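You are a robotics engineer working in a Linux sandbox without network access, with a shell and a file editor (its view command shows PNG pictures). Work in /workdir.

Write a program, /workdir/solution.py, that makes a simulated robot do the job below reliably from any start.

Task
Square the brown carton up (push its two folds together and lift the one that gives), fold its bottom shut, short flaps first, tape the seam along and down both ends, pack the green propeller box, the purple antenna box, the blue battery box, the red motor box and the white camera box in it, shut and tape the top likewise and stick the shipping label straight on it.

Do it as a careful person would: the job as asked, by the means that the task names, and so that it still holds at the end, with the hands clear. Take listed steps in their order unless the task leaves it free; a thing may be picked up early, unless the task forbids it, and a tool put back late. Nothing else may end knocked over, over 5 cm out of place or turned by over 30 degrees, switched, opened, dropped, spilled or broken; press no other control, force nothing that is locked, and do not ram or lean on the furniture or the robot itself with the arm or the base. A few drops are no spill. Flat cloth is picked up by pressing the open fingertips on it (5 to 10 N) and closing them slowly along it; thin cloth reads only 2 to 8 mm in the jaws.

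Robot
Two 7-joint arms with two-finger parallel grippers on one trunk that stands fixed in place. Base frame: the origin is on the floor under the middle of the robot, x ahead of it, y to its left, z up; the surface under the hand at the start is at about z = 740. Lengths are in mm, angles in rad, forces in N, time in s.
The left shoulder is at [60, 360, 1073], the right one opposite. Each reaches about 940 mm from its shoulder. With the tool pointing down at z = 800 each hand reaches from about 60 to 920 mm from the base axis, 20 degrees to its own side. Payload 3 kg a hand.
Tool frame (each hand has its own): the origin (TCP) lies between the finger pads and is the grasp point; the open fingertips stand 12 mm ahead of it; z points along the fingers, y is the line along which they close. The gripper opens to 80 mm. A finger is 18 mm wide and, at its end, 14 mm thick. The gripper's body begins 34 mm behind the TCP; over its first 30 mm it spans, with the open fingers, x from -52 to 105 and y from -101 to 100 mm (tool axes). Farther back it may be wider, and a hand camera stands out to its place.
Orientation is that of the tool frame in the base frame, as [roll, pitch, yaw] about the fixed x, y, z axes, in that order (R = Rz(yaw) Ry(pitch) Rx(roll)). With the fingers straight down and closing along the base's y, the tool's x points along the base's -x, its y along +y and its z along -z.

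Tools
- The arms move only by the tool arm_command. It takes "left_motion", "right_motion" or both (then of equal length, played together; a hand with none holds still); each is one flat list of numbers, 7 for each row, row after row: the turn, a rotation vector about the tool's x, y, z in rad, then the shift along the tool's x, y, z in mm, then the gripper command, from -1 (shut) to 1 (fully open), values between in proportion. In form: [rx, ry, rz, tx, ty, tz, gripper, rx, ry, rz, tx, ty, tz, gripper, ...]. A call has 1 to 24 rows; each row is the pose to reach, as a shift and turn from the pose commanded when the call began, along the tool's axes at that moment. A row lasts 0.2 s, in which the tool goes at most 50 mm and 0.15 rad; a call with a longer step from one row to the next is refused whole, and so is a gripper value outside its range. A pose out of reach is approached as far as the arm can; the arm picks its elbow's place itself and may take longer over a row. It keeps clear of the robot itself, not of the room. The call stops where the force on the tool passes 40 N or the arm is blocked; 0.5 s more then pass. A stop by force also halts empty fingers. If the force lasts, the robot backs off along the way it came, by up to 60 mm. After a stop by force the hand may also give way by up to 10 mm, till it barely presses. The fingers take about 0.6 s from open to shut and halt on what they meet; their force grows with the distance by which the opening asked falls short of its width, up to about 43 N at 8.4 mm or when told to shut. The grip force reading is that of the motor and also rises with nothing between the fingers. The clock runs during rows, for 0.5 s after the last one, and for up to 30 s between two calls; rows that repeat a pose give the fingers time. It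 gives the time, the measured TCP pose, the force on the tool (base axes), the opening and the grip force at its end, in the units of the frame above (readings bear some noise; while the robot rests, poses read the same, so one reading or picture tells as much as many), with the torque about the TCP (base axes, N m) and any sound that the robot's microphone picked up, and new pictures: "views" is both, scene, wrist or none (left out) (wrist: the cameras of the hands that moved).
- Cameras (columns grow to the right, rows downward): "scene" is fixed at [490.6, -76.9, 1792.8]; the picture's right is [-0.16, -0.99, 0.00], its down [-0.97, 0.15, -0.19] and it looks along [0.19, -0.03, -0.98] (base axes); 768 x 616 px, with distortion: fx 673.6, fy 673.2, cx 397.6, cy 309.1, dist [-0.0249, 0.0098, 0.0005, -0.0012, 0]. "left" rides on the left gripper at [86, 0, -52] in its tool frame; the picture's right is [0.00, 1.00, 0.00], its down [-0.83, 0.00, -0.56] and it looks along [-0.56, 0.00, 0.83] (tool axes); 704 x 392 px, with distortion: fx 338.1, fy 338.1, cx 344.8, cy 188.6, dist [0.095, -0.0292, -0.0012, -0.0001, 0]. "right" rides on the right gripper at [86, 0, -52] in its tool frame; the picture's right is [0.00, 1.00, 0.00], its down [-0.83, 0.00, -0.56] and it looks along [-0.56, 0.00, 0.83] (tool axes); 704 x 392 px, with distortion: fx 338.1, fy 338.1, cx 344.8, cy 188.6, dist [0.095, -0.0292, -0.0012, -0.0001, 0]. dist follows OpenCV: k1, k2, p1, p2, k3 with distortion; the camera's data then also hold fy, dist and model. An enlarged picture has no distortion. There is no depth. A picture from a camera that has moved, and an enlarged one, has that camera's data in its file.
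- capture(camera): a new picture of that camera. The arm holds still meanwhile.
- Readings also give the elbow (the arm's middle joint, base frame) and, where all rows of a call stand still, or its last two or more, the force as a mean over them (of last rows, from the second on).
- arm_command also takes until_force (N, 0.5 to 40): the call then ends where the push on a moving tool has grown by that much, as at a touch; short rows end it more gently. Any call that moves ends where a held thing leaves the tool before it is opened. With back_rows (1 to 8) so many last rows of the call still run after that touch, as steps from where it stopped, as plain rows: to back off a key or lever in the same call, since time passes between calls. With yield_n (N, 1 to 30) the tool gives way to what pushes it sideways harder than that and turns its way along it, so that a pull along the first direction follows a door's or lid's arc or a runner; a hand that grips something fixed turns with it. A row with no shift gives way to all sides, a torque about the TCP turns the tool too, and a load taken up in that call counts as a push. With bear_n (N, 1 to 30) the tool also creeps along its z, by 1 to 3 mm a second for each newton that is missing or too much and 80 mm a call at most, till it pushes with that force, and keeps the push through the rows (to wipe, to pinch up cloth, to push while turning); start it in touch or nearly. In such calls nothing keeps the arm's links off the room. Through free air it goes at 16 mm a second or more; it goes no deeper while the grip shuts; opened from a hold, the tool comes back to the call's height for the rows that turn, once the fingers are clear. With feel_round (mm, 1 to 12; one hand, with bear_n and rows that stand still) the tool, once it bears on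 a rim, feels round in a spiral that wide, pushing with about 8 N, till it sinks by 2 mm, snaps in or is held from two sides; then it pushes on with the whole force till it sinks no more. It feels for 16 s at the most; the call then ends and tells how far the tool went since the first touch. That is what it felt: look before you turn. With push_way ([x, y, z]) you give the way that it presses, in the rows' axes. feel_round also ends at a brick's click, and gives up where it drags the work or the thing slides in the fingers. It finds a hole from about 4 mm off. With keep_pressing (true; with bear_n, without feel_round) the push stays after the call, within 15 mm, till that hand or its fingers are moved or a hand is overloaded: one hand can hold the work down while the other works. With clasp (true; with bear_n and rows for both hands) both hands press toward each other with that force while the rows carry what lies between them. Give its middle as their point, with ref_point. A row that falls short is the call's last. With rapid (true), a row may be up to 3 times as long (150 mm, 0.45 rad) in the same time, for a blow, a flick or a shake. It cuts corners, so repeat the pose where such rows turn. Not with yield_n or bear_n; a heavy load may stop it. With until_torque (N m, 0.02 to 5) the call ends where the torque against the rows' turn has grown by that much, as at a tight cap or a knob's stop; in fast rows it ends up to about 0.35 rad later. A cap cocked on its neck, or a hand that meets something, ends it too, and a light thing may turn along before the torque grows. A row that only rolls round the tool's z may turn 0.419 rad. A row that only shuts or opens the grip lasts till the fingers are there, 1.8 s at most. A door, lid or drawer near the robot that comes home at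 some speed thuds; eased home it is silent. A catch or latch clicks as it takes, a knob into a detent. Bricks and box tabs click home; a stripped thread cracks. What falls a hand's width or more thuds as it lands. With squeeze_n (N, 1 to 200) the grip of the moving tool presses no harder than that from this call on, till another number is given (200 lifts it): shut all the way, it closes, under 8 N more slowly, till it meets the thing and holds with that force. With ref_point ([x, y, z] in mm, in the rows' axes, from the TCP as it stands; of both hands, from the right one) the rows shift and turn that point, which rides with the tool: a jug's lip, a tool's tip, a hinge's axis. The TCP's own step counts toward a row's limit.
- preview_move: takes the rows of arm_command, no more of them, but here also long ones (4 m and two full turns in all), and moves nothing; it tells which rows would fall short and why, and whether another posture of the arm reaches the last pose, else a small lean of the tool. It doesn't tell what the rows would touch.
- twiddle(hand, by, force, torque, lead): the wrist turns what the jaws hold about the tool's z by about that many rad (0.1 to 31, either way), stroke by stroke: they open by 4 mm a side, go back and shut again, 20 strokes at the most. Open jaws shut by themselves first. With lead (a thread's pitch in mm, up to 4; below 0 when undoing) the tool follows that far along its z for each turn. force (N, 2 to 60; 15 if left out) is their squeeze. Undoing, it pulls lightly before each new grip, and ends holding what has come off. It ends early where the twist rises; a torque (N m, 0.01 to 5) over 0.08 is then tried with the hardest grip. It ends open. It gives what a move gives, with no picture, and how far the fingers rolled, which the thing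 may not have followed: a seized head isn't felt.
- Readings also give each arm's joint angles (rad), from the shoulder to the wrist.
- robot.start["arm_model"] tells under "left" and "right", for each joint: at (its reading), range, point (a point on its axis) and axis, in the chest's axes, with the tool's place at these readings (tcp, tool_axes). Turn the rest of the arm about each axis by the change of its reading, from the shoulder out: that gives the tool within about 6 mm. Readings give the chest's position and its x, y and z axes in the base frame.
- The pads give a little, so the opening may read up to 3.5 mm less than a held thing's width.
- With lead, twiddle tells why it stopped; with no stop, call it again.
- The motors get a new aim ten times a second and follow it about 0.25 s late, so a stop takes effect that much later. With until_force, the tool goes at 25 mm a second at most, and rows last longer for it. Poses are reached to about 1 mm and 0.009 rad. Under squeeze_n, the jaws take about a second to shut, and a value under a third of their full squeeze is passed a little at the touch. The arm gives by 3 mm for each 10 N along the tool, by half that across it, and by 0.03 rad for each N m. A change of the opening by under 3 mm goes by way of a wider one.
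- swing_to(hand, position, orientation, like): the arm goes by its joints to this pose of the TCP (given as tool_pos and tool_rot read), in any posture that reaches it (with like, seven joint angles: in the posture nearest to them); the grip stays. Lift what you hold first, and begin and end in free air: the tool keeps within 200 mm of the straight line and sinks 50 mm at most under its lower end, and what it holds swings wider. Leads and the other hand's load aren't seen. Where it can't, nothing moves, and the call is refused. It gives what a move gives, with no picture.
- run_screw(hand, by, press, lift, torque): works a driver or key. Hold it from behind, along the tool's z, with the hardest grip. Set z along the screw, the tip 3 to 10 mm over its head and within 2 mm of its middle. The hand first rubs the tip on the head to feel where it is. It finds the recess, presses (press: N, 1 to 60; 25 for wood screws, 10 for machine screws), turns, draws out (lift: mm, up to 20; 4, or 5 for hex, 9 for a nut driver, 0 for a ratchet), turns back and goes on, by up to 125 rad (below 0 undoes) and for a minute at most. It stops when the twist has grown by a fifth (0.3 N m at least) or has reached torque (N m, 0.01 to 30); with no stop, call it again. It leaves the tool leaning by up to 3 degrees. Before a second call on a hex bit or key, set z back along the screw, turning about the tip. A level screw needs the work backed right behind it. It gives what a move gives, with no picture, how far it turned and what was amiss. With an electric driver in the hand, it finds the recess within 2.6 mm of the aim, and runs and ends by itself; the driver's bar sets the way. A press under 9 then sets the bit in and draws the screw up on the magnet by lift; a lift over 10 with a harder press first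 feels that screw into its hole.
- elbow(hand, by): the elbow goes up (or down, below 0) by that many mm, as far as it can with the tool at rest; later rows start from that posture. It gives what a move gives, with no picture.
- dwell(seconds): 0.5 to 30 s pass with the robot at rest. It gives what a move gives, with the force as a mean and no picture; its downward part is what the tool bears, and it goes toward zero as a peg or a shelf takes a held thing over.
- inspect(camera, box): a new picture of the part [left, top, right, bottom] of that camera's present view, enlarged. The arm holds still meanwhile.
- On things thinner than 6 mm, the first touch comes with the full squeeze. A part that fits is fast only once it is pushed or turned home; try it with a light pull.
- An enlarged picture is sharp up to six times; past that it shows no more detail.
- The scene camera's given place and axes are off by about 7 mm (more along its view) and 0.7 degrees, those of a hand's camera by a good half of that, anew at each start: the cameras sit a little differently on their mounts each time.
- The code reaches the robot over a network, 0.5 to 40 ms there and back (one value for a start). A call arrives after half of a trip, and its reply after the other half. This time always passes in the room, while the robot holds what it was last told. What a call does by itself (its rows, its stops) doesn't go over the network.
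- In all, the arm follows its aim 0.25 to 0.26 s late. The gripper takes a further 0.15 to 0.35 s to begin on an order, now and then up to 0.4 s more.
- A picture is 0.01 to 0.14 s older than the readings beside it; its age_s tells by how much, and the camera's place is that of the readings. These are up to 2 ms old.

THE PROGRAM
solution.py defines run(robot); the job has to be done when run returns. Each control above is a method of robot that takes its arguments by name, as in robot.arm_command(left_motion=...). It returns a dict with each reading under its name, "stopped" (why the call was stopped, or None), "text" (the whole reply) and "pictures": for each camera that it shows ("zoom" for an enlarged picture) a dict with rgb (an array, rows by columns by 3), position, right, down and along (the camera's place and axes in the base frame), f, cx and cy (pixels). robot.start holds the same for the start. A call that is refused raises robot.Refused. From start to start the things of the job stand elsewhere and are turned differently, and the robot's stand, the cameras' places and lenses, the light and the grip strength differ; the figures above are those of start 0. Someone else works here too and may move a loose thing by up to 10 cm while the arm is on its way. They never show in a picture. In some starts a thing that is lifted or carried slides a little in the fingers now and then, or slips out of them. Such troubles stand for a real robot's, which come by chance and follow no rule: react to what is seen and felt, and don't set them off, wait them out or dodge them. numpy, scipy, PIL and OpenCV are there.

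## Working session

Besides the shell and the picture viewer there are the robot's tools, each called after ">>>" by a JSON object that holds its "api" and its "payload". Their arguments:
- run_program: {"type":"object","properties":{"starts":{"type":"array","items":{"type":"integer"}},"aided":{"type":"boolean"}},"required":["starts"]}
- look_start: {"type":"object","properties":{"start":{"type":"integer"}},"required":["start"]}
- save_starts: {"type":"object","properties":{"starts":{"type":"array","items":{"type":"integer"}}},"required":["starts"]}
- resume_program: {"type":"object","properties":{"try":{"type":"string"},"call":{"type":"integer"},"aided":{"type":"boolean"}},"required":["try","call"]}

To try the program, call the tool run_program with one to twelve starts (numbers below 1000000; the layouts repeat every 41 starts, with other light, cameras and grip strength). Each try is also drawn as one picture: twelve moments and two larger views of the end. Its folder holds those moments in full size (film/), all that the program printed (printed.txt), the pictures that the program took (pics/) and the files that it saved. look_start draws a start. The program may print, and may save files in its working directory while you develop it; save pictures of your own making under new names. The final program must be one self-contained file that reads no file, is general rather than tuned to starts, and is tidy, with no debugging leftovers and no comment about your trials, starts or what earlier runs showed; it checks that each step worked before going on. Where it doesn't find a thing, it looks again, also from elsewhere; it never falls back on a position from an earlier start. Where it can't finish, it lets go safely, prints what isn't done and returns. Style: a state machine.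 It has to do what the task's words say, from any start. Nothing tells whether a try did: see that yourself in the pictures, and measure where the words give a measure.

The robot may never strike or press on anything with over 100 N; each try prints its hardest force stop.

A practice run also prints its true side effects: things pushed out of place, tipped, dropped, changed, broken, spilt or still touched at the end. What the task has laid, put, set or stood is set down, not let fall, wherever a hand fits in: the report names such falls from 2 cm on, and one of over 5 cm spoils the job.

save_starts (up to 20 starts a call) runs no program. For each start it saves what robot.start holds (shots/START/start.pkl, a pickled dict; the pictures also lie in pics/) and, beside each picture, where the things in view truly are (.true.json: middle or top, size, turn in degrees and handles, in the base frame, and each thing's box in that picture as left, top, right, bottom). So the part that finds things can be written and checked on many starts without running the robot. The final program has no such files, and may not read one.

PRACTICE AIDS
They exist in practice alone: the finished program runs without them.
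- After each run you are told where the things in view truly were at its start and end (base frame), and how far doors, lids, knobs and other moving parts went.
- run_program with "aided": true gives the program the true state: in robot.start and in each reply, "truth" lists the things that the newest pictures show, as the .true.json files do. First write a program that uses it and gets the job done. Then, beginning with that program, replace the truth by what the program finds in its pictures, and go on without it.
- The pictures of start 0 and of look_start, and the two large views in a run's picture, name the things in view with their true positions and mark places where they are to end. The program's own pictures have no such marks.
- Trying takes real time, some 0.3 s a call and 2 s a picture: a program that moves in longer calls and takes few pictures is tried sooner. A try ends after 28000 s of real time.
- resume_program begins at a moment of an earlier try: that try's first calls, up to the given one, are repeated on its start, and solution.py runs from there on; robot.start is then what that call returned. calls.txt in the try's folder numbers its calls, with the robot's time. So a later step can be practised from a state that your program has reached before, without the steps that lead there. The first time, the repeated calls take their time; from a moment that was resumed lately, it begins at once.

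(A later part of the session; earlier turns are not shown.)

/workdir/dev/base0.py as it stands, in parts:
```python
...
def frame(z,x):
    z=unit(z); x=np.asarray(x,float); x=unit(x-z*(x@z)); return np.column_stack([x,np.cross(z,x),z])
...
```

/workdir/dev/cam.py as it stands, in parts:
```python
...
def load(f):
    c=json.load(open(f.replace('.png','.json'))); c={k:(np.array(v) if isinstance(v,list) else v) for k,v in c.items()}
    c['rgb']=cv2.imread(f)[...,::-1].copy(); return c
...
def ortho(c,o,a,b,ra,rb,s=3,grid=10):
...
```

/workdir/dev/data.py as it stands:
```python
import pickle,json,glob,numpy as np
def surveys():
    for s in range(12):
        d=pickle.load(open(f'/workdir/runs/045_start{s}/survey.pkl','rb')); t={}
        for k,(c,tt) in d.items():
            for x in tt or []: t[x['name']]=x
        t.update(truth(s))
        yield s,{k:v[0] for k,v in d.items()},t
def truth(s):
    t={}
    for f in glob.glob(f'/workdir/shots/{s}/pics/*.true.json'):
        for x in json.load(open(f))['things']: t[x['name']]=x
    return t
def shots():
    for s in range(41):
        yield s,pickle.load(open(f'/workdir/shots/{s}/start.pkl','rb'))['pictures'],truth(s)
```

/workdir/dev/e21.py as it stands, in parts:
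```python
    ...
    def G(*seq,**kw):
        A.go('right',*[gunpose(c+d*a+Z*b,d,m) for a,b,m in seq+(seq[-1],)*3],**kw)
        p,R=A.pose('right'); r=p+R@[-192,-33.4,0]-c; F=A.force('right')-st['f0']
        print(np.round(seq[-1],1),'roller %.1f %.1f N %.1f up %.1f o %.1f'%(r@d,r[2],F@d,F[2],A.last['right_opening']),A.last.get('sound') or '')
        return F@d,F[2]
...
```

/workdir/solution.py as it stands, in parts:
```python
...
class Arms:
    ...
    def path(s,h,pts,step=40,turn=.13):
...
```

```bash
cd /workdir; awk '/^def run/,0' runs/016_start21/solution.py; echo ----; for f in e5 e6 e11 e18 e19 e22 e23 e24; do echo "## $f"; cat dev/$f.py; done
```

```text
def run(robot):
    A=Arms(robot)
    c=np.array([461,-183,740.]); hl,hr,D=4,8.5,11
    lf=c+[0,105,0]; rf=c+[0,-255,0]
    RL=rot(X,-8)@RR; RQ=rot(X,8)@RR
    A.both([tip(lf+[0,6,hl+5],RL,9)+(50,)],[tip(rf+[0,-6,hr+5],RQ,-9)+(50,)])
    A.both([tip(lf+[0,3,hl],RL,9)],[tip(rf+[0,-3,hr],RQ,-9)])
    A.both([tip(lf+[0,2,hl],RL,9)],[tip(rf+[0,-2,hr],RQ,-9)])
    def to(seq):
        P=[folds(c,th,lv,np.interp(th,[8,25,40],[9,2,0])) for th,lv in seq]
        A.both([p[0] for p in P],[p[1] for p in P],keep=True,step=12,turn=.08); Fs(A,str(seq[-1])); snap(robot)
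    to([(2,0),(2,0),(5,0),(8,0),(11,0),(15,0)])
    to([(t,min(1,(t-15)/30)) for t in range(20,61,5)])
    to([(t,1) for t in range(65,91,5)])
    to([(t,1) for t in range(95,121,5)])
    to([(t,1) for t in range(125,136,5)])
    to([(t,1) for t in range(130,109,-5)])
    to([(105,.8),(105,.6),(100,.4),(100,.3)])
    to([(95,.2),(90,.2),(85,.1)])
    p=A.cmd['right'][0];q=A.cmd['left'][0]
    A.both([(q+[0,25,10],None),(q+[0,45,100],None)],[(p+[0,-50,20],None),(p+[0,-100,50],None)],step=10); snap(robot)
----
## e5
def turn(A,c0,W0,c1,W1,z0,z1):
    # c0: contact centre at start, c1: at end
    def P(h,c,gap,psi,W,op=60):
        return tip(c+W@Y*SG[h]*(108.6+gap),W@side(h,68,psi),9)+(op,)
    def to(seq,**kw): A.both([P('left',*q) for q in seq],[P('right',*q) for q in seq],**kw)
    A.both([(A.pose('left')[0]+[0,20,150],None)],[(A.pose('right')[0]+[0,-20,100],None)])
    to([(c0+[0,0,150],50,-45,W0),(c0,30,-45,W0)])
    to([(c0,20,-45,W0)])
    to([(c0,-4,-45,W0)],step=6,keep=True); Fs(A,'clasp')
    up=np.array([0,0,70.]); sl=Slerp([0,1],Rot.from_matrix([W0,W1]))
    to([(c0+up+(c1-c0)*t,-4,-45+90*t,sl(t).as_matrix()) for t in np.linspace(0,1,14)]+[(c1+[0,0,10],-4,45,W1)],keep=True)
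    to([(c1,-4,45,W1)],keep=True,step=4); Fs(A,'down')
    to([(c1,20,45,W1),(c1+[0,0,150],80,45,W1)],keep=True,step=20)
def shorts(A,c,W,depth):
    def P(h,i,z):
        s=SG[h]
        return tip(c+W@np.array([0,s*(106.8-i),z]),W@rot(X,-15*s)@DOWN,0,-s*40)+(80,)
    def to(seq,**kw):
        A.both([P('left',*q) for q in seq],[P('right',*q) for q in seq],**kw); Fs(A,str(seq[-1])); return snap(A.r)
    to([(-60,120),(-40,45)]); A.show()
    to([(-25,45)])
    to([(0,42),(20,32),(29,15),(29,0)],keep=True,step=12); A.show()
    for z in range(-10,-depth-1,-5): to([(29,z)],keep=True,step=6)
    to([(29,20),(20,100),(-60,120)],keep=True,step=20)
def run(robot):
    A=Arms(robot); Fs(A)
    turn(A,np.array([459,-196.5,860.]),rot(Z,3),np.array([520+41,-196.5,865.5]),np.eye(3),0,0)
    t=snap(robot)
    c=(np.array(t['c left wall']['centre'])+t['c right wall']['centre'])/2; c[2]=913; W=rot(Z,t['c']['yaw']+90); print(c)
    shorts(A,c,W,30)
## e6
def shorts(A,c,W):
    def P(h,i,z,roll=15):
        s=SG[h]
        return tip(c+W@np.array([0,s*(106.8-i),z]),W@rot(X,-roll*s)@DOWN,0,-s*40)+(80,)
    def to(seq,**kw):
        A.both([P('left',*q) for q in seq],[P('right',*q) for q in seq],**kw); Fs(A,str(seq[-1])); return snap(A.r)
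    to([(29,60)]); to([(29,30)]); A.show()
    to([(29,-15),(24,-30,10)],keep=True,step=8)
    for i in (18,14,10,7): to([(i,-32,np.interp(i,[7,24],[2,10]))],keep=True,step=6)
    to([(20,-25,10),(29,-10),(29,20),(20,100),(-60,120)],keep=True,step=15)
def longs(A,c,W):
    def P(h,th,r,off=0,up=0,y0=5,a=42,op=50):
        s=SG[h]; t=np.radians(th)
        d=np.array([-s*np.sin(t),0,np.cos(t)]); n=np.array([s*np.cos(t),0,np.sin(t)])
        return tip(c+W@(X*s*76.8+Y*s*y0+Z*(4+up)+d*r+n*(1.8+off)),W@side(h,a),-9,op/2+14)+(op,)
    def to(seq,**kw):
        A.both([P('left',*q) for q in seq],[P('right',*q) for q in seq],**kw); Fs(A,str(seq[-1])); t=snap(A.r); return t
    to([(0,60,30,90,90),(0,60,25,40)])
    to([(0,60,15)]); A.show()
    to([(0,60,10)])
    for th in (10,20,35,50,70,85,90):
        t=to([(th-d,np.interp(th,[0,50,90],[60,55,42])) for d in (8,4,0)],keep=True,step=15)
        if A.last['stopped'] or abs(A.force('left')[0])>12: break
    if th>60: to([(70,45),(50,55),(30,58),(10,60,5),(0,60,20,40,60)],keep=True,step=15)
    else: to([(0,60,20),(0,60,20,40,60)])
def run(robot):
    A=Arms(robot); Fs(A)
    c=np.array([519.5,-193.5,913]); W=np.eye(3)
    shorts(A,c,W)
    longs(A,c,W)
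## e11
def run(robot):
    A=Arms(robot); Fs(A)
    def P(c,a,z,op): W=rot(Z,a); return c+W@[-76.8,0,0]+Z*z,W@RR,op
    c0=np.array([519.5,-192,0]); c1=np.array([597,-200,0.]); z=980; an=-82
    A.go('left',P(c0,0,z+80,50)); A.go('left',P(c0,0,z+35,50)); A.go('left',P(c0,0,z,50),step=15)
    A.go('left',*[P(c0,0,z,0)]*4,keep=True)
    A.go('left',*[P(c0+(c1-c0)*t,an*t,z+6,0) for t in np.linspace(0,1,19)],P(c1,an,z,0),keep=True)
    A.go('left',*[P(c1,an,z,40)]*4,P(c1,an,z+80,40),keep=True)
    c,yaw=ccentre(snap(robot)); print(c,yaw); W=rot(Z,(yaw+90)%180-90)
    longs(A,c,W,917)
    c,yaw=ccentre(snap(robot)); print(c,yaw); W=rot(Z,(yaw+90)%180-90)
    A.go('right',(A.pose('right')[0]+[0,-50,60],None))
    getgun(A,(625,-505),19)
    tape(A,c,W,919)
    c[2]=919
    A.go('right',gunpose(c+[-50,-250,100],-X,15))
    A.go('left',A.look('left',c+[-200,170,120],c+[-80,0,-20],-Z)); robot.capture(camera='left'); snap(robot)
## e18
def closetop(A,c,W,hz=839,y0=45):
    c=np.r_[c[:2],hz]; az=azof(W@DOWN)-90; R=hand(az,-10)
    def S(h,i,z,roll=15):
        s=-SG[h]; Q=rot(Y,roll*s)@(RL if h=='left' else RR); y=40*np.sign(Q[0,1])*-s
        return tip(c+W@np.array([s*(106.8-i),0,z]),W@Q,0,y)+(80,)
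    def two(seq,**kw):
        A.both([S('left',*q) for q in seq],[S('right',*q) for q in seq],**kw); Fs(A,str(seq[-1])); return snap(A.r)
    turnto(A,S('left',-50,150)[0],az,0,80)
    two([(-50,140),(-35,50)]); A.show()
    two([(-25,50),(0,45),(20,32),(29,15),(29,0)],keep=True,step=12)
    two([(29,-9)],keep=True,step=5)
    two([(29,20),(20,60),(0,110)],keep=True,step=15)
    def P(x,z): return tip(c+W@[x,y0,z],R)+(80,)
    def to(seq,tag,**kw): A.go('left',*seq,**kw); Fs(A,tag,['left']); snap(A.r)
    def flap(h,extra):
        def go(seq,**kw):
            A.go(h,*[flappose(h,c,W,843,*q) for q in seq],**kw); Fs(A,str(seq[-1][:2])); return snap(A.r)
        go([(60,170,65,0),(100,105,65,0)]); go([(108,60,65,0)],step=15)
        go([(t,62,65,0) for t in range(100,29,-10)],keep=True,step=15)
        go([(t,62,65,0) for t in range(20,-1,-10)],keep=True,step=15)
        go([(t,np.interp(t,[-50,0],[45,62]),65,0) for t in range(-10,-41,-10)],keep=True,step=15)
        go([(t,45,65,0) for t in range(-50,-91,-10)],keep=True,step=15)
    A.swing('right',*flappose('right',c,W,843,60,190,65,0)[:2],like=[-.63,.12,-.04,2.47,.98,1.41,.5])
    to([P(0,110),P(0,60)],'mid'); snap(A.r,'left'); to([P(0,50),P(0,1)],'hold',step=12); snap(A.r,'left')
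    flap('right',0)
    A.go('left',P(0,60),tip(c+W@[0,160,130],R)+(6,)); snap(A.r)
    A.swing('left',*flappose('left',c,W,843,60,190,65,0)[:2],like=[-.27,.47,.62,2.1,1.15,.98,.79])
    flap('left',0)
    for seq in [(-70,45,65,0),(-50,45,65,0)],[(-35,45,65,0)],[(-20,45,65,0)],[(20,60,65,0),(45,130,65,0)]:
        A.both([flappose('left',c,W,843,*q) for q in seq],[flappose('right',c,W,843,*q) for q in seq]); Fs(A); snap(A.r)
def run(robot):
    A=Arms(robot)
    c,W=centre(snap(robot)); print(c)
    closetop(A,c,W)
    c,W=centre(snap(robot)); print(c)
    shift(A,c,W,np.array([592,-200]),rot(Z,8))
    c,W=centre(snap(robot)); print(c)
    A.go('right',(A.pose('right')[0]+[0,-50,60],None))
    getgun(A,(623,-503),19)
## e19
def longs2(A,c,W,hz):
    c=np.r_[c[:2],hz]
    def P(h,th,r,off=0,up=0,a=65):
        s=SG[h]; t=np.radians(th)
        d=np.array([0,-s*np.sin(t),np.cos(t)]); n=np.array([0,s*np.cos(t),np.sin(t)])
        return tip(c+Z*up+W@(X*82+Y*s*76.8+d*r+n*(1.8+off)),W@side(h,a),-9)+(6,)
    def to(seq,**kw):
        A.both([P('left',*q) for q in seq],[P('right',*q) for q in seq],**kw); Fs(A,str(seq[-1])); t=snap(A.r); return t
    to([(0,45,70,90),(0,45,30)]); A.show()
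    to([(0,45,15)])
    to([(t,45) for t in range(0,91,10)]+[(90,45,-2)],keep=True,step=15)
    A.go('left',*[P('left',*q) for q in [(70,45),(45,45),(20,45),(0,45,15),(0,45,60,90)]],keep=True); snap(A.r)
    def H(th,off=0,up=0):
        t=np.radians(th); return tip(c+W@[-80,76.8-37*np.sin(t)+(1.8+off)*np.cos(t)-40,37*np.cos(t)+(1.8+off)*np.sin(t)+up],W@DOWN)+(80,)
    A.go('left',H(0,30,110),H(0,8,70)); A.show(); snap(A.r,'left'); A.go('left',H(0,8,0)); snap(A.r)
    A.go('left',*[H(t) for t in range(0,91,10)],H(90,0,-7),keep=True,step=8); Fs(A,'hold1'); snap(A.r); snap(A.r,'left')
    A.go('right',P('right',90,45,15),P('right',0,45,70,110)); Fs(A); snap(A.r)
def run(robot):
    A=Arms(robot)
    c,W=centre(snap(robot)); print(c)
    longs2(A,c,W,843)
    c,W=centre(snap(robot)); print(c)
    getgun(A,(623,-503),19)
    A.go('right',gunpose(np.r_[c[:2],846+90]+W@X*150,-W@X,5)); Fs(A)
    tape(A,c,W,845,held=True)
    putgun(A,(623,-503),19)
    snap(robot)
## e22
def run(robot):
    A=Arms(robot); A.grip['right']=-1
    c,W=centre(snap(robot)); print(c); az=azof(W@DOWN)
    d=-W@X; c=np.array([c[0],c[1],845.]); L=108.6
    st={'f0':np.array([0,0,-4.4])}
    def G(*seq,**kw):
        A.go('right',*[gunpose(c+d*a+Z*b,d,m) for a,b,m in seq+(seq[-1],)*3],**kw)
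        return rep(seq[-1])
    def rep(tag):
        p,R=A.pose('right'); r=p+R@[-192,-33.4,0]-c; F=A.force('right')-st['f0']
        print(np.round(tag,1),'t %.1f roller %.1f %.1f N %.1f up %.1f o %.1f g %.1f'%(A.last['time'],r@d,r[2],F@d,F[2],A.last['right_opening'],A.last['right_grasp_force']),A.last.get('sound') or '')
        return F@d,F[2]
    def bear(shift,way,n,rows=6,still=3):
        p,R=A.pose('right'); m=[]
        for i in list(range(1,rows+1))+[rows]*still: m+=[0,0,0]+list(R.T@shift*i/rows)+[-1]
        A.last=robot.arm_command(right_motion=[float(x) for x in m],bear_n=n,push_way=[float(x) for x in R.T@way])
        rep([n]); 
    G((-100,40,2),(-100,18,2)); G((-100,17,2)); st['f0']=A.force('right'); print(st['f0'])
    bear(0*d,-Z,1); print(A.last['text'][:600])
    bear(0*d,-Z,1)
    for n in (1,2,3,4,5,6):
        bear(0*d,-Z,n); bear(16*d,-Z,n); robot.capture(camera='right')
    G((-4,60,2),(-100,150,2),(-100,150,2))
    p,R=A.pose('left'); A.go('left',(p+[0,0,60],R),(p+[-50,250,150],R))
    p,R=A.pose('right'); A.go('right',(p+[0,-200,0],R))
    robot.capture(camera='scene')
## e23
def lab(t): print('   ',[{k:w for k,w in v.items() if k not in('box','name','size')} for n,v in t.items() if 'label' in n and 'feeder' not in n])
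def run(robot):
    A=Arms(robot); A.show()
    L=np.array([775,52,815.]); la=23; u=rot(Z,la)@X; b=35
    R=rot(Z,la)@rot(Y,b-90)@RL; zt=R[:,2]
    g=L-u*35-zt*12
    A.go('right',(np.r_[A.pose('right')[0][:2],1080],None))
    A.go('right',([700,-250,1080],rot(X,25)@RR,80)); A.go('right',([770,-130,900],rot(X,25)@RR))
    A.go('left',(np.r_[A.pose('left')[0][:2],1080],None))
    A.swing('left',np.r_[g[:2],1060]-u*60,R,like=[.2,.3,0,2.,0,1.7,-.6]); A.show()
    def S(tag):
        Fs(A,tag,['left']); lab(T(robot.capture(camera='left'))); robot.capture(camera='right')
    A.go('left',(g-zt*50+Z*50,R,34)); A.go('left',(g-zt*50,R,34)); S('pre')
    A.go('left',(g-zt*20,R,34),(g,R,34),step=8); S('in')
    A.go('left',*[(g,R,0)]*5,keep=True,squeeze_n=200); S('pinch')
    for k,z in ((0,15),(-5,35),(5,70),(20,120)):
        A.go('left',(g-u*k+Z*z,R),keep=True,step=6); S('pull')
    robot.capture(camera='scene')
## e24
def lab(t,c,W): print('   ',[((W.T@(v['centre']-c)).round().tolist(),v['yaw'],v['tilt'],v['foot_top_z']) for n,v in t.items() if 'label' in n and 'feeder' not in n])
def run(robot):
    A=Arms(robot); A.grip['left']=-1
    c,W=centre(snap(robot)); c[2]=845; b=48
    R=W@rot(Y,b-90)@RL
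    def P(back,h,op=0): return tip(c+W@[50-back,38,h],R)+(op,)
    def S(tag):
        Fs(A,tag,['left']); lab(T(robot.capture(camera='left')),c,W); robot.capture(camera='right')
    A.go('right',([770,-130,1060],None)); A.go('right',(c+W@[20,-150,200],W@rot(X,25)@RR)); A.go('right',(c+W@[20,-110,60],W@rot(X,25)@RR))
    A.go('left',(A.pose('left')[0]+[0,0,60],None),P(50,150)); A.go('left',P(50,85)); S('over')
    A.go('left',P(50,69),step=5,keep=True); S('touch')
    A.go('left',P(60,58),P(69,44),keep=True,step=5); S('half')
    A.go('left',P(76,30),P(80,21),P(82,15),keep=True,step=5); S('flat')
    A.go('left',*[P(82,17,10)]*4,keep=True); S('open')
    A.go('left',P(92,17,10),keep=True,step=3); S('back')
    A.go('left',P(115,20,10),keep=True,step=3); S('back')
    A.go('left',P(125,60,10),P(125,150,10),keep=True); S('up')
    robot.capture(camera='scene')
```

```bash
cd /workdir; cat runs/016_start21/solution.py | tail -60; python -c "
import sys; sys.path.insert(0,'dev')
from data import *
t=truth(21)
for k,v in t.items(): print(k,{a:b for a,b in v.items() if a not in('name','box')})
"
```

```text
        return s.play({h:s.path(h,pts,step,turn)},**kw)
    def both(s,l,r,step=40,turn=.13,keep=False,**kw):
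        if not keep: s.cmd={h:s.pose(h) for h in s.cmd}
        return s.play({'left':s.path('left',l,step,turn),'right':s.path('right',r,step,turn)},**kw)
    def swing(s,h,p,R,like=None):
        kw={} if like is None else {'like':[float(x) for x in like]}
        s.last=s.r.swing_to(hand=h,position=[float(x) for x in p],orientation=[float(x) for x in Rot.from_matrix(R).as_euler('xyz')],**kw)
        s.cmd[h]=s.pose(h)
    def show(s,tag=''):
        for h in('left','right'):
            print(tag,h,np.array(s.last[h+'_tool_pos']),'err',s.pose(h)[0]-s.cmd[h][0],'F',s.force(h),'op',s.last[h+'_opening'],'q',np.array(s.last[h+'_joint angles']))
    def look(s,h,eye,target,upv):
        # camera at eye, looking at target
        al=unit(np.array(target,float)-eye); dn=np.array(upv,float); dn=unit(dn-al*(dn@al)); rt=np.cross(dn,al)
        C=np.column_stack([rt,dn,al]); Ct=np.column_stack([[0,1,0],unit([-.827,0,-.562]),unit([-.562,0,.827])])
        R=C@Ct.T; return np.array(eye,float)-R@np.array([86,0,-52.]),R
def things(rep):
    t=rep.get('truth'); 
    return t
def T(rep):
    return {t['name'].replace('brown carton','c'):t for t in rep.get('truth') or []}
def snap(robot,cam='scene',tag='',keys=()):
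    r=robot.capture(camera=cam); t=T(r); s=''
    for n,v in t.items():
        if 'now' in v: s+=' %s=%g'%(''.join(w[0] for w in n.split()[1:]),v['now'])
        elif n=='c' or 'tape' in n and 'gun' not in n or 'gun' in n and 'gun' in keys or 'label' in n and 'label' in keys: s+=' [%s %s y%g t%s]'%(n,v.get('centre'),v.get('yaw'),v.get('tilt'))
    print('SNAP',tag,s); return t
def tip(p,R,x=0,y=0,z=12):
    return np.array(p,float)-R@np.array([x,y,z],float),R
def Fs(A,tag="",hs=("left","right")):
    print(tag,'t=%.1f'%A.last['time'],' '.join('%s %s F%s T%s o%.1f'%(h[0].upper(),np.array(A.last[h+'_tool_pos']),A.force(h),np.array(A.last[h+'_torque']),A.last[h+'_opening']) for h in hs),A.last.get('sound',''))
RR=rot(Z,90)@DOWN
def folds(c,th,level,pre):
    a=np.radians(th); full=np.arctan2(150*np.sin(a),210+150*np.cos(a)); ph=full*level
    H=c+[0,-105,3.6+np.interp(th,[10,60],[0,3])]
    L=H+210*np.array([0,np.cos(ph),np.sin(ph)]); R=H+150*np.array([0,-np.cos(a-ph),np.sin(a-ph)])
    u=unit(R-L); el=th-np.degrees(ph)
    tl=np.clip(el-15,8,75); tr=np.interp(th,[10,60],[8,30])
    return tip(L+u*pre,rot(X,-tl)@RR,9),tip(R-u*pre,rot(X,tr)@RR,-9)
def run(robot):
    A=Arms(robot)
    c=np.array([461,-183,740.]); hl,hr,D=4,8.5,11
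    lf=c+[0,105,0]; rf=c+[0,-255,0]
    RL=rot(X,-8)@RR; RQ=rot(X,8)@RR
    A.both([tip(lf+[0,6,hl+5],RL,9)+(50,)],[tip(rf+[0,-6,hr+5],RQ,-9)+(50,)])
    A.both([tip(lf+[0,3,hl],RL,9)],[tip(rf+[0,-3,hr],RQ,-9)])
    A.both([tip(lf+[0,2,hl],RL,9)],[tip(rf+[0,-2,hr],RQ,-9)])
    def to(seq):
        P=[folds(c,th,lv,np.interp(th,[8,25,40],[9,2,0])) for th,lv in seq]
        A.both([p[0] for p in P],[p[1] for p in P],keep=True,step=12,turn=.08); Fs(A,str(seq[-1])); snap(robot)
    to([(2,0),(2,0),(5,0),(8,0),(11,0),(15,0)])
    to([(t,min(1,(t-15)/30)) for t in range(20,61,5)])
    to([(t,1) for t in range(65,91,5)])
    to([(t,1) for t in range(95,121,5)])
    to([(t,1) for t in range(125,136,5)])
    to([(t,1) for t in range(130,109,-5)])
    to([(105,.8),(105,.6),(100,.4),(100,.3)])
    to([(95,.2),(90,.2),(85,.1)])
    p=A.cmd['right'][0];q=A.cmd['left'][0]
    A.both([(q+[0,25,10],None),(q+[0,45,100],None)],[(p+[0,-50,20],None),(p+[0,-100,50],None)],step=10); snap(robot)
brown carton {'centre': [638.0, -160.0, 742.0], 'size': [210.0, 101.0, 4.0], 'yaw': -90.0, 'tilt': 0, 'foot_top_z': [740.0, 743.0]}
green propeller box {'centre': [617.0, 77.0, 752.0], 'size': [36.0, 104.0, 24.0], 'yaw': 122.0, 'tilt': 0, 'foot_top_z': [740.0, 764.0]}
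brown carton inside {'top': [593.0, -160.0, 818.0], 'size': [198.0, 138.0], 'yaw': -90.0}
purple antenna box {'centre': [625.0, 169.0, 753.0], 'size': [28.0, 88.0, 26.0], 'yaw': 80.0, 'tilt': 0, 'foot_top_z': [740.0, 766.0]}
blue battery box {'centre': [382.0, 27.0, 756.0], 'size': [38.0, 72.0, 32.0], 'yaw': -137.0, 'tilt': 0, 'foot_top_z': [740.0, 772.0]}
red motor box {'centre': [518.0, 18.0, 757.0], 'size': [44.0, 44.0, 34.0], 'yaw': -85.0, 'tilt': 0, 'foot_top_z': [740.0, 774.0]}
white camera box {'centre': [620.0, -10.0, 756.0], 'size': [40.0, 40.0, 32.0], 'yaw': -17.0, 'tilt': 0, 'foot_top_z': [740.0, 772.0]}
shipping label {'centre': [775.0, 52.0, 815.0], 'size': [62.0, 100.0, 0.0], 'yaw': -67.0, 'tilt': 0, 'foot_top_z': [814.0, 816.0]}
brown carton back wall {'centre': [639.0, -310.0, 751.0], 'moves': 'turns', 'axis': [-1.0, -0.01, 0.0], 'pivot': [640.0, -415.0, 749.0], 'now': 178.0, 'shut_open': [90.0, 0.0]}
brown carton back bottom flap {'centre': [550.0, -310.0, 751.0], 'handles': [[521.0, -345.0, 751.0]], 'moves': 'turns', 'axis': [0.01, -1.0, 0.0], 'pivot': [588.0, -310.0, 751.0], 'now': 0.0, 'shut_open': [90.0, 0.0]}
brown carton back top flap {'centre': [728.0, -309.0, 751.0], 'handles': [[758.0, -309.0, 751.0]], 'moves': 'turns', 'axis': [-0.01, 1.0, 0.0], 'pivot': [690.0, -309.0, 751.0], 'now': 0.0, 'shut_open': [90.0, 0.0]}
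folded orange t-shirt {'centre': [635.0, 353.0, 792.0], 'size': [215.0, 244.0, 21.0], 'yaw': -90.0, 'tilt': 0, 'foot_top_z': [780.0, 804.0]}
brown carton front bottom flap {'centre': [549.0, -160.0, 742.0], 'handles': [[519.0, -127.0, 742.0]], 'moves': 'turns', 'axis': [-0.01, 1.0, 0.0], 'pivot': [587.0, -160.0, 742.0], 'now': 0.0, 'shut_open': [90.0, 0.0]}
brown carton left wall {'centre': [638.0, -130.0, 748.0], 'moves': 'turns', 'axis': [-1.0, -0.01, 0.0], 'pivot': [638.0, -205.0, 749.0], 'now': 2.0, 'shut_open': [90.0, 0.0]}
red tape gun {'centre': [625.0, -505.0, 769.0], 'size': [307.0, 125.0, 58.0], 'yaw': 19.0, 'tilt': 0, 'foot_top_z': [740.0, 798.0], 'handles': [[542.0, -551.0, 769.0]]}
brown carton left bottom flap {'centre': [553.0, -130.0, 748.0], 'handles': [[523.0, -155.0, 749.0]], 'moves': 'turns', 'axis': [0.01, -1.0, 0.03], 'pivot': [591.0, -130.0, 748.0], 'now': 0.0, 'shut_open': [90.0, 0.0]}
```

```bash
cd /workdir; cat dev/e25.py; python - <<'E'
import sys; sys.path.insert(0,'dev')
from data import *
import cv2
for s,P,t in surveys():
    if s in (0,5):
        im=np.vstack([np.hstack([P['left']['rgb'],P['right']['rgb']]),np.hstack([P['left2']['rgb'],P['right2']['rgb']])])
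        cv2.imwrite(f'dev/m{s%4}.png',im[...,::-1])
print({k:(v if k!='rgb' else v.shape) for k,v in P['left'].items()})
print({k:v for k,v in pickle.load(open('shots/0/start.pkl','rb')).items() if k not in('pictures','text')})
E
```

```text
def run(robot):
    A=Arms(robot)
    l=A.pose('left')[0]; r=A.pose('right')[0]
    A.both([(np.r_[l[:2],max(l[2],1080)],None),([540,400,1130],rot(X,8)@RL,80)],[(np.r_[r[:2],max(r[2],1080)],None),([540,-590,1130],rot(X,-8)@RR,80)],step=48,turn=.145)
    A.show()
    out={}
    for cam in ('scene','left','right'):
        r=robot.capture(camera=cam); out[cam]=(r['pictures'][cam],r.get('truth'))
    A.both([([540,130,1130],rot(X,8)@RL,80)],[([540,-330,1130],rot(X,-8)@RR,80)],step=48,turn=.145)
    A.show()
    for cam in ('left','right'):
        r=robot.capture(camera=cam); out[cam+'2']=(r['pictures'][cam],r.get('truth'))
    pickle.dump(out,open('survey.pkl','wb'))
{'position': array([ 540.4,  478.3, 1193.9]), 'right': array([ 1.    , -0.0017,  0.0035]), 'down': array([-0.0031, -0.8971,  0.4418]), 'along': array([ 0.0024, -0.4418, -0.8971]), 'f': 338.1, 'cx': 344.8, 'cy': 188.6, 'fy': 338.1, 'dist': array([ 0.095 , -0.0292, -0.0012, -0.0001,  0.    ]), 'model': 'radial', 'age_s': 0.14, 'rgb': (392, 704, 3)}
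{'stopped': None, 'time': 0.0, 'left_tool_pos': [519.5, 224.1, 1023.9], 'left_tool_rot': [-3.141, 0.0, -3.142], 'left_contact_force': [0.2, -0.1, -0.6], 'left_torque': [-0.02, 0.0, 0.0], 'left_opening': 79.9, 'left_grasp_force': 0.1, 'left_joint angles': [0.201, -0.147, 0.086, 2.367, 0.016, 0.92, 0.276], 'left_elbow': [95.3, 346.8, 1400.3], 'right_tool_pos': [558.1, -237.2, 1001.0], 'right_tool_rot': [-3.142, 0.0, -3.141], 'right_contact_force': [0.6, 0.2, 0.0], 'right_torque': [-0.03, 0.01, 0.0], 'right_opening': 80.0, 'right_grasp_force': 0.0, 'right_joint angles': [0.168, -0.017, 0.073, 2.283, 0.002, 0.876, 0.239], 'right_elbow': [132.8, -340.3, 1390.9], 'chest position': [-0.1, -0.1, 1073.1], 'chest axes': [[1.0, 0.0004, 0.0], [-0.0004, 1.0, 0.0], [0.0, 0.0, 1.0]], 'arm_model': {'left': {'at': [0.20001, -0.14608, 0.08622, 2.36649, 0.01588, 0.92066, 0.27611], 'range': [[-2.86234, 2.86234], [-1.72788, 1.72788], [-2.86234, 2.86234], [0.10472, 3.03687], [-2.86234, 2.86234], [-0.57596, 3.12414], [-3.64774, 2.07694]], 'point': [[60.0, 360.0, 0.0], [60.0, 360.0, 0.0], [14.9, 369.1, 312.6], [93.2, 346.0, 324.6], [435.0, 247.9, 157.8], [435.0, 247.9, 157.8], [519.7, 223.9, 50.8]], 'axis': [[0.0, 0.0, -1.0], [0.1987, 0.9801, 0.0], [0.1426, -0.0289, -0.9894], [0.2815, 0.9595, 0.0125], [-0.7659, 0.2168, 0.6054], [0.2723, 0.9622, 0.0], [0.0, 0.0, 1.0]], 'slides': [False, False, False, False, False, False, False], 'tcp': [519.7, 223.9, -49.2], 'tool_axes': [[-1.0, -0.0003, 0.0], [-0.0003, 1.0, 0.0], [0.0, 0.0, -1.0]]}, 'right': {'at': [0.16808, -0.0178, 0.07295, 2.28307, 0.00157, 0.87633, 0.23946], 'range': [[-2.86234, 2.86234], [-1.72788, 1.72788], [-2.86234, 2.86234], [0.10472, 3.03687], [-2.86234, 2.86234], [-0.57596, 3.12414], [-3.64774, 2.07694]], 'point': [[60.0, -360.0, 0.0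], [60.0, -360.0, 0.0], [54.4, -360.9, 315.9], [134.5, -341.3, 317.4], [472.4, -258.5, 135.1], [472.4, -258.5, 135.1], [557.9, -237.6, 28.1]], 'axis': [[0.0, 0.0, 1.0], [-0.1673, 0.9859, 0.0], [-0.0176, -0.003, 0.9998], [-0.2387, 0.9711, -0.0013], [0.7464, 0.1826, -0.64], [-0.2376, 0.9714, 0.0], [0.0001, 0.0, -1.0]], 'slides': [False, False, False, False, False, False, False], 'tcp': [557.9, -237.6, -71.9], 'tool_axes': [[-1.0, -0.0004, -0.0001], [-0.0004, 1.0, 0.0], [0.0001, 0.0, -1.0]]}}}
```

View /workdir/dev/m0.png

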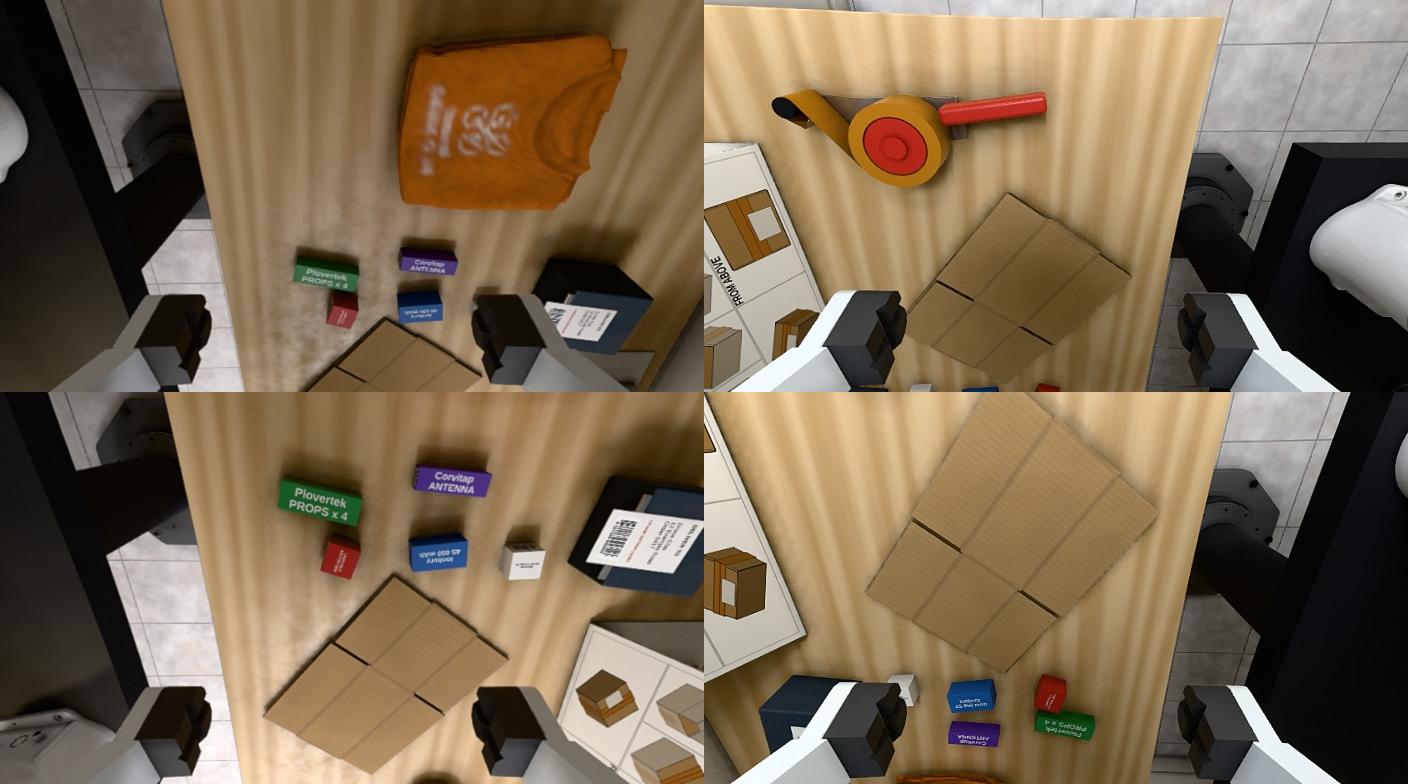

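View /workdir/dev/m1.png

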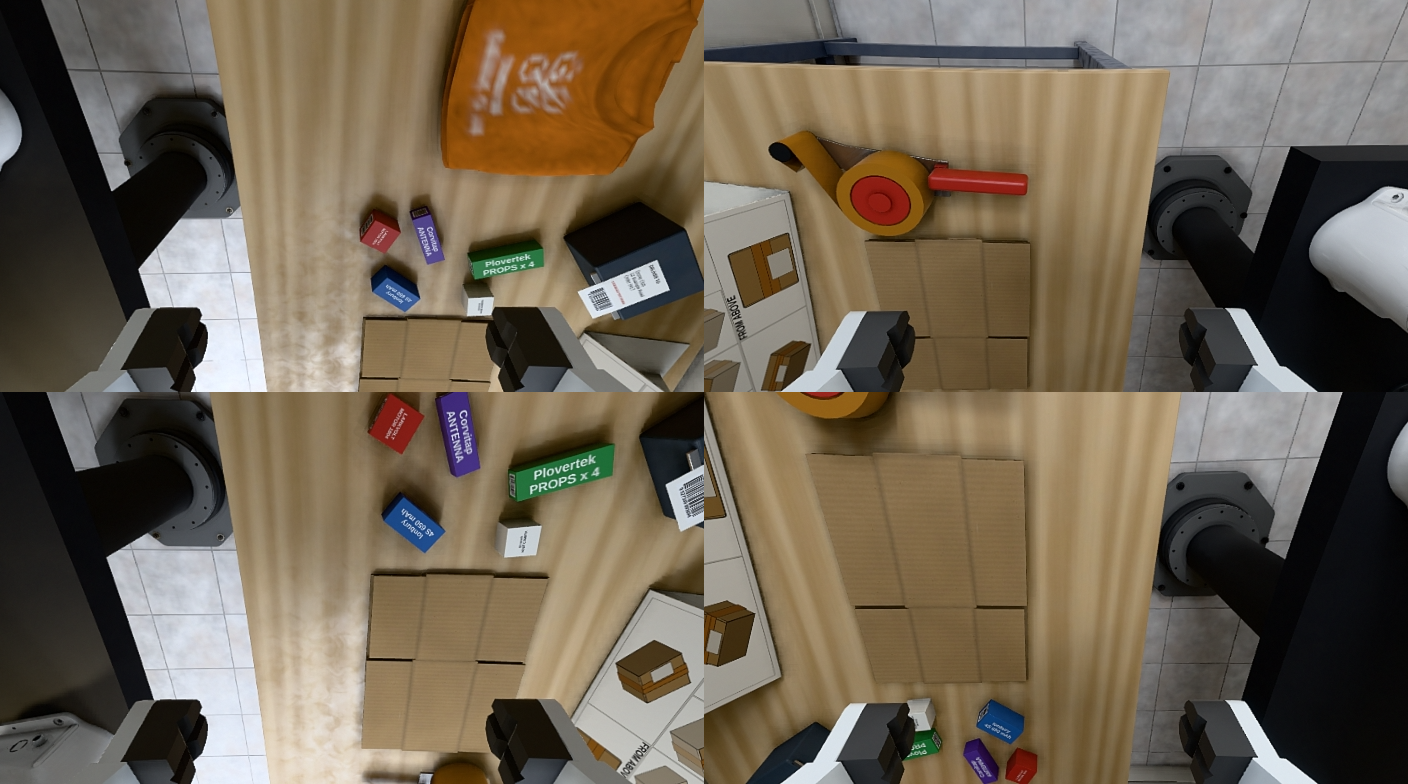

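```bash
cd /workdir; python - <<'E'
import sys; sys.path.insert(0,'dev')
from data import *
import cv2
ims=[]
for s,P,t in shots():
    if s in (0,3,7,12):
        a=P['left']['rgb'][262:392]; ims.append(cv2.resize(np.hstack([a[:,60:240],a[:,450:630]]),None,fx=3,fy=2.0,interpolation=cv2.INTER_CUBIC))
cv2.imwrite('dev/m0.png',np.vstack(ims)[...,::-1])
for s,P,t in surveys():
    for k in t:
        if 'leaflet' in k or 'feeder' in k: print(s,k,t[k]['centre'],t[k]['size'],t[k]['yaw'],t[k].get('tilt'))
E
```

```text
8 label feeder [800.0, 83.0, 777.0] [120.0, 118.0, 75.0] -95.0 0
9 label feeder [834.0, 54.0, 777.0] [120.0, 118.0, 75.0] -88.0 0
10 label feeder [831.0, 163.0, 777.0] [120.0, 118.0, 75.0] -75.0 0
11 label feeder [834.0, 42.0, 777.0] [120.0, 118.0, 75.0] -64.0 0
```

View /workdir/dev/m0.png

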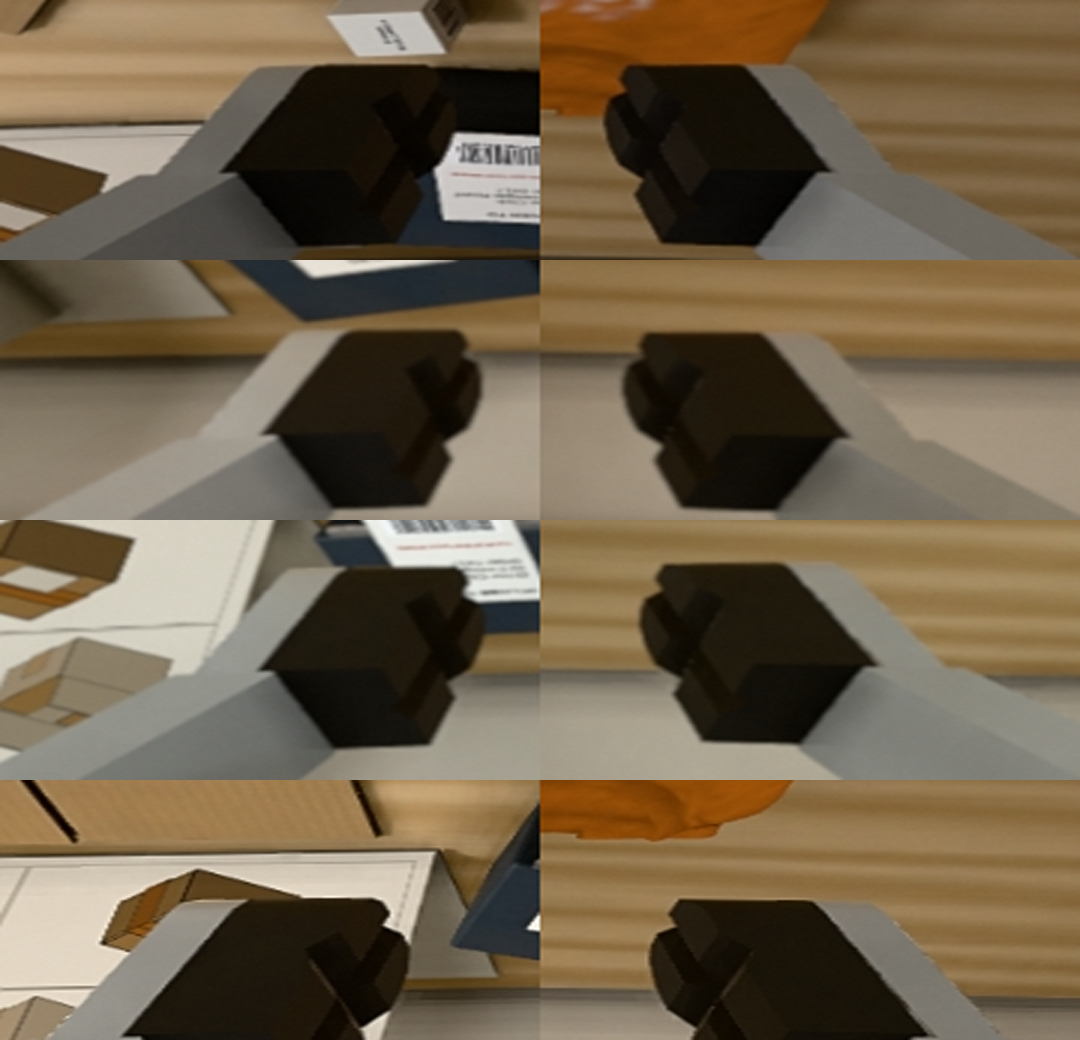

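```bash
mkdir -p /workdir/src; cd /workdir; cat > src/10_geometry.py <<'E'
"""Erect a flat carton, tape its bottom, pack five boxes, tape its top and label it.

Lengths are in mm, angles in degrees and forces in N, in the robot's base frame.
The file has five parts: geometry, shapes of the things, vision, arms, and the job's state machine.
"""
import itertools
from collections import namedtuple

import cv2
import numpy as np
from scipy.spatial.transform import Rotation

# ---------------------------------------------------------------- geometry

X, Y, Z = np.eye(3)
TABLE = 740.0
HANDS = ('left', 'right')
SIDE = {'left': 1, 'right': -1}


def unit(v):
    v = np.asarray(v, float)
    return v / np.linalg.norm(v, axis=-1, keepdims=True)


def rot(axis, degrees):
    """The matrix of a turn about a unit axis."""
    x, y, z = axis
    cross = np.array([[0, -z, y], [z, 0, -x], [-y, x, 0]])
    angle = np.radians(degrees)
    return np.eye(3) + np.sin(angle) * cross + (1 - np.cos(angle)) * cross @ cross


def wrap(angle, period=360):
    return (angle + period / 2) % period - period / 2


def at_height(point, z):
    return np.array([point[0], point[1], z], float)


class Place(namedtuple('Place', 'x y yaw')):
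    """A place and heading on the table. Calling it maps local x, y and the height z to the base frame."""

    @property
    def axes(self):
        return rot(Z, self.yaw)

    @property
    def xy(self):
        return np.array([self.x, self.y])

    def __call__(self, x=0.0, y=0.0, z=0.0):
        return np.array([self.x, self.y, 0.0]) + self.axes @ [x, y, z]

    def local(self, point):
        return (np.asarray(point) - self()) @ self.axes

    def moved(self, x=0.0, y=0.0, turn=0.0):
        return Place(*self(x, y)[:2], self.yaw + turn)

    def toward(self, other, share):
        return Place(*(np.array(self) + (np.array(other) - self) * share))

    def gap(self, other):
        return float(np.linalg.norm(self.xy - other.xy))


class Block:
    """A cuboid, given by its centre, half sizes and axes."""

    def __init__(self, centre, half, axes=np.eye(3), colour=None):
        self.centre, self.half = np.asarray(centre, float), np.asarray(half, float)
        self.axes, self.colour = axes, colour

    @classmethod
    def spanning(cls, xs, ys, zs, colour=None):
        ends = np.sort(np.array([xs, ys, zs], float))
        return cls(ends.mean(1), (ends[:, 1] - ends[:, 0]) / 2, colour=colour)

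    def carried(self, origin, axes):
        return Block(origin + axes @ self.centre, self.half, axes @ self.axes, self.colour)

    def grown(self, by):
        return Block(self.centre, np.maximum(self.half + by, 0.1), self.axes, self.colour)

    def corners(self):
        return self.centre + (CORNERS * self.half) @ self.axes.T

    def edges(self):
        return self.corners()[EDGES]

    def distance(self, points):
        """Signed distance of points from the surface."""
        out = np.abs((points - self.centre) @ self.axes) - self.half
        return np.linalg.norm(np.maximum(out, 0), axis=-1) + np.minimum(out.max(-1), 0)

    def blocks_sight(self, eye, points, reach=1.0):
        """Whether the lines from the eye to the points pass through, within that share of their length."""
        start, way = (eye - self.centre) @ self.axes, (points - eye) @ self.axes
        way = np.where(np.abs(way) < 1e-9, 1e-9, way)
        a, b = (-self.half - start) / way, (self.half - start) / way
        enter, leave = np.minimum(a, b).max(-1), np.maximum(a, b).min(-1)
        return (enter < leave) & (enter < reach) & (leave > 0)


CORNERS = np.array(list(itertools.product((-1, 1), repeat=3)))
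EDGES = np.array([(i, i | bit) for i in range(8) for bit in (1, 2, 4) if not i & bit])


def sample_lines(lines, spacing):
    """Points along line segments, as (segment number, share of its length)."""
    counts = np.round(np.linalg.norm(lines[:, 1] - lines[:, 0], axis=1) / spacing).astype(int)
    which = np.repeat(np.arange(len(lines)), counts)
    share = (np.arange(len(which)) - np.repeat(np.cumsum(counts) - counts, counts) + 0.5) / counts[which]
    return which, share


def points_on(lines, which, share):
    return lines[which, 0] + (lines[which, 1] - lines[which, 0]) * share[:, None]


def outline(corners):
    corners = np.asarray(corners, float)
    return list(zip(corners, np.roll(corners, -1, 0)))


def circle(x, y, z, radius, count=20):
    turn = np.linspace(0, 2 * np.pi, count, endpoint=False)
    return np.column_stack([x + radius * np.cos(turn), y + radius * np.sin(turn), np.full(count, z)])

E
python - <<'E'
import sys; sys.path.insert(0,'/workdir/dev')
from data import *
from cam import *
import cv2
ims=[]
exec(open('/workdir/src/10_geometry.py').read())
S=list(surveys())
s,P,t=S[5]
g=t['red tape gun']; G=rot(Z,g['yaw'])
a=ortho(P['right'],[*g['centre'][:2],794],G[:,0],G[:,1],(-170,170),(-80,80),3)
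s,P,t=S[9]
g=t['shipping label']; G=rot(Z,g['yaw']+90)
b=ortho(P['left2'],[*g['centre'][:2],815],G[:,0],G[:,1],(-70,110),(-80,80),3)
s,P,t=S[10]
g=t['shipping label']; G=rot(Z,g['yaw']+90)
c=ortho(P['left'],[*g['centre'][:2],815],G[:,0],G[:,1],(-60,100),(-80,80),3)
cv2.imwrite('/workdir/dev/m0.png',np.vstack([a,np.hstack([b,c])]))
E
grep -h -m1 -i leaflet runs/0[34]*/truth.jsonl | head -1 | python -c "
import sys,json
for l in sys.stdin:
    for t in json.loads(l)[1]:
        if 'leaflet' in t['name'] or 'feeder' in t['name']: print(t)"; grep -l leaflet shots/*/pics/*.true.json | wc -l
```

```text
{'name': 'carton leaflet', 'centre': [913.0, -243.0, 873.0], 'size': [420.0, 193.0, 265.0], 'yaw': -88.0, 'tilt': 0, 'foot_top_z': [740.0, 1005.0]}
0
```

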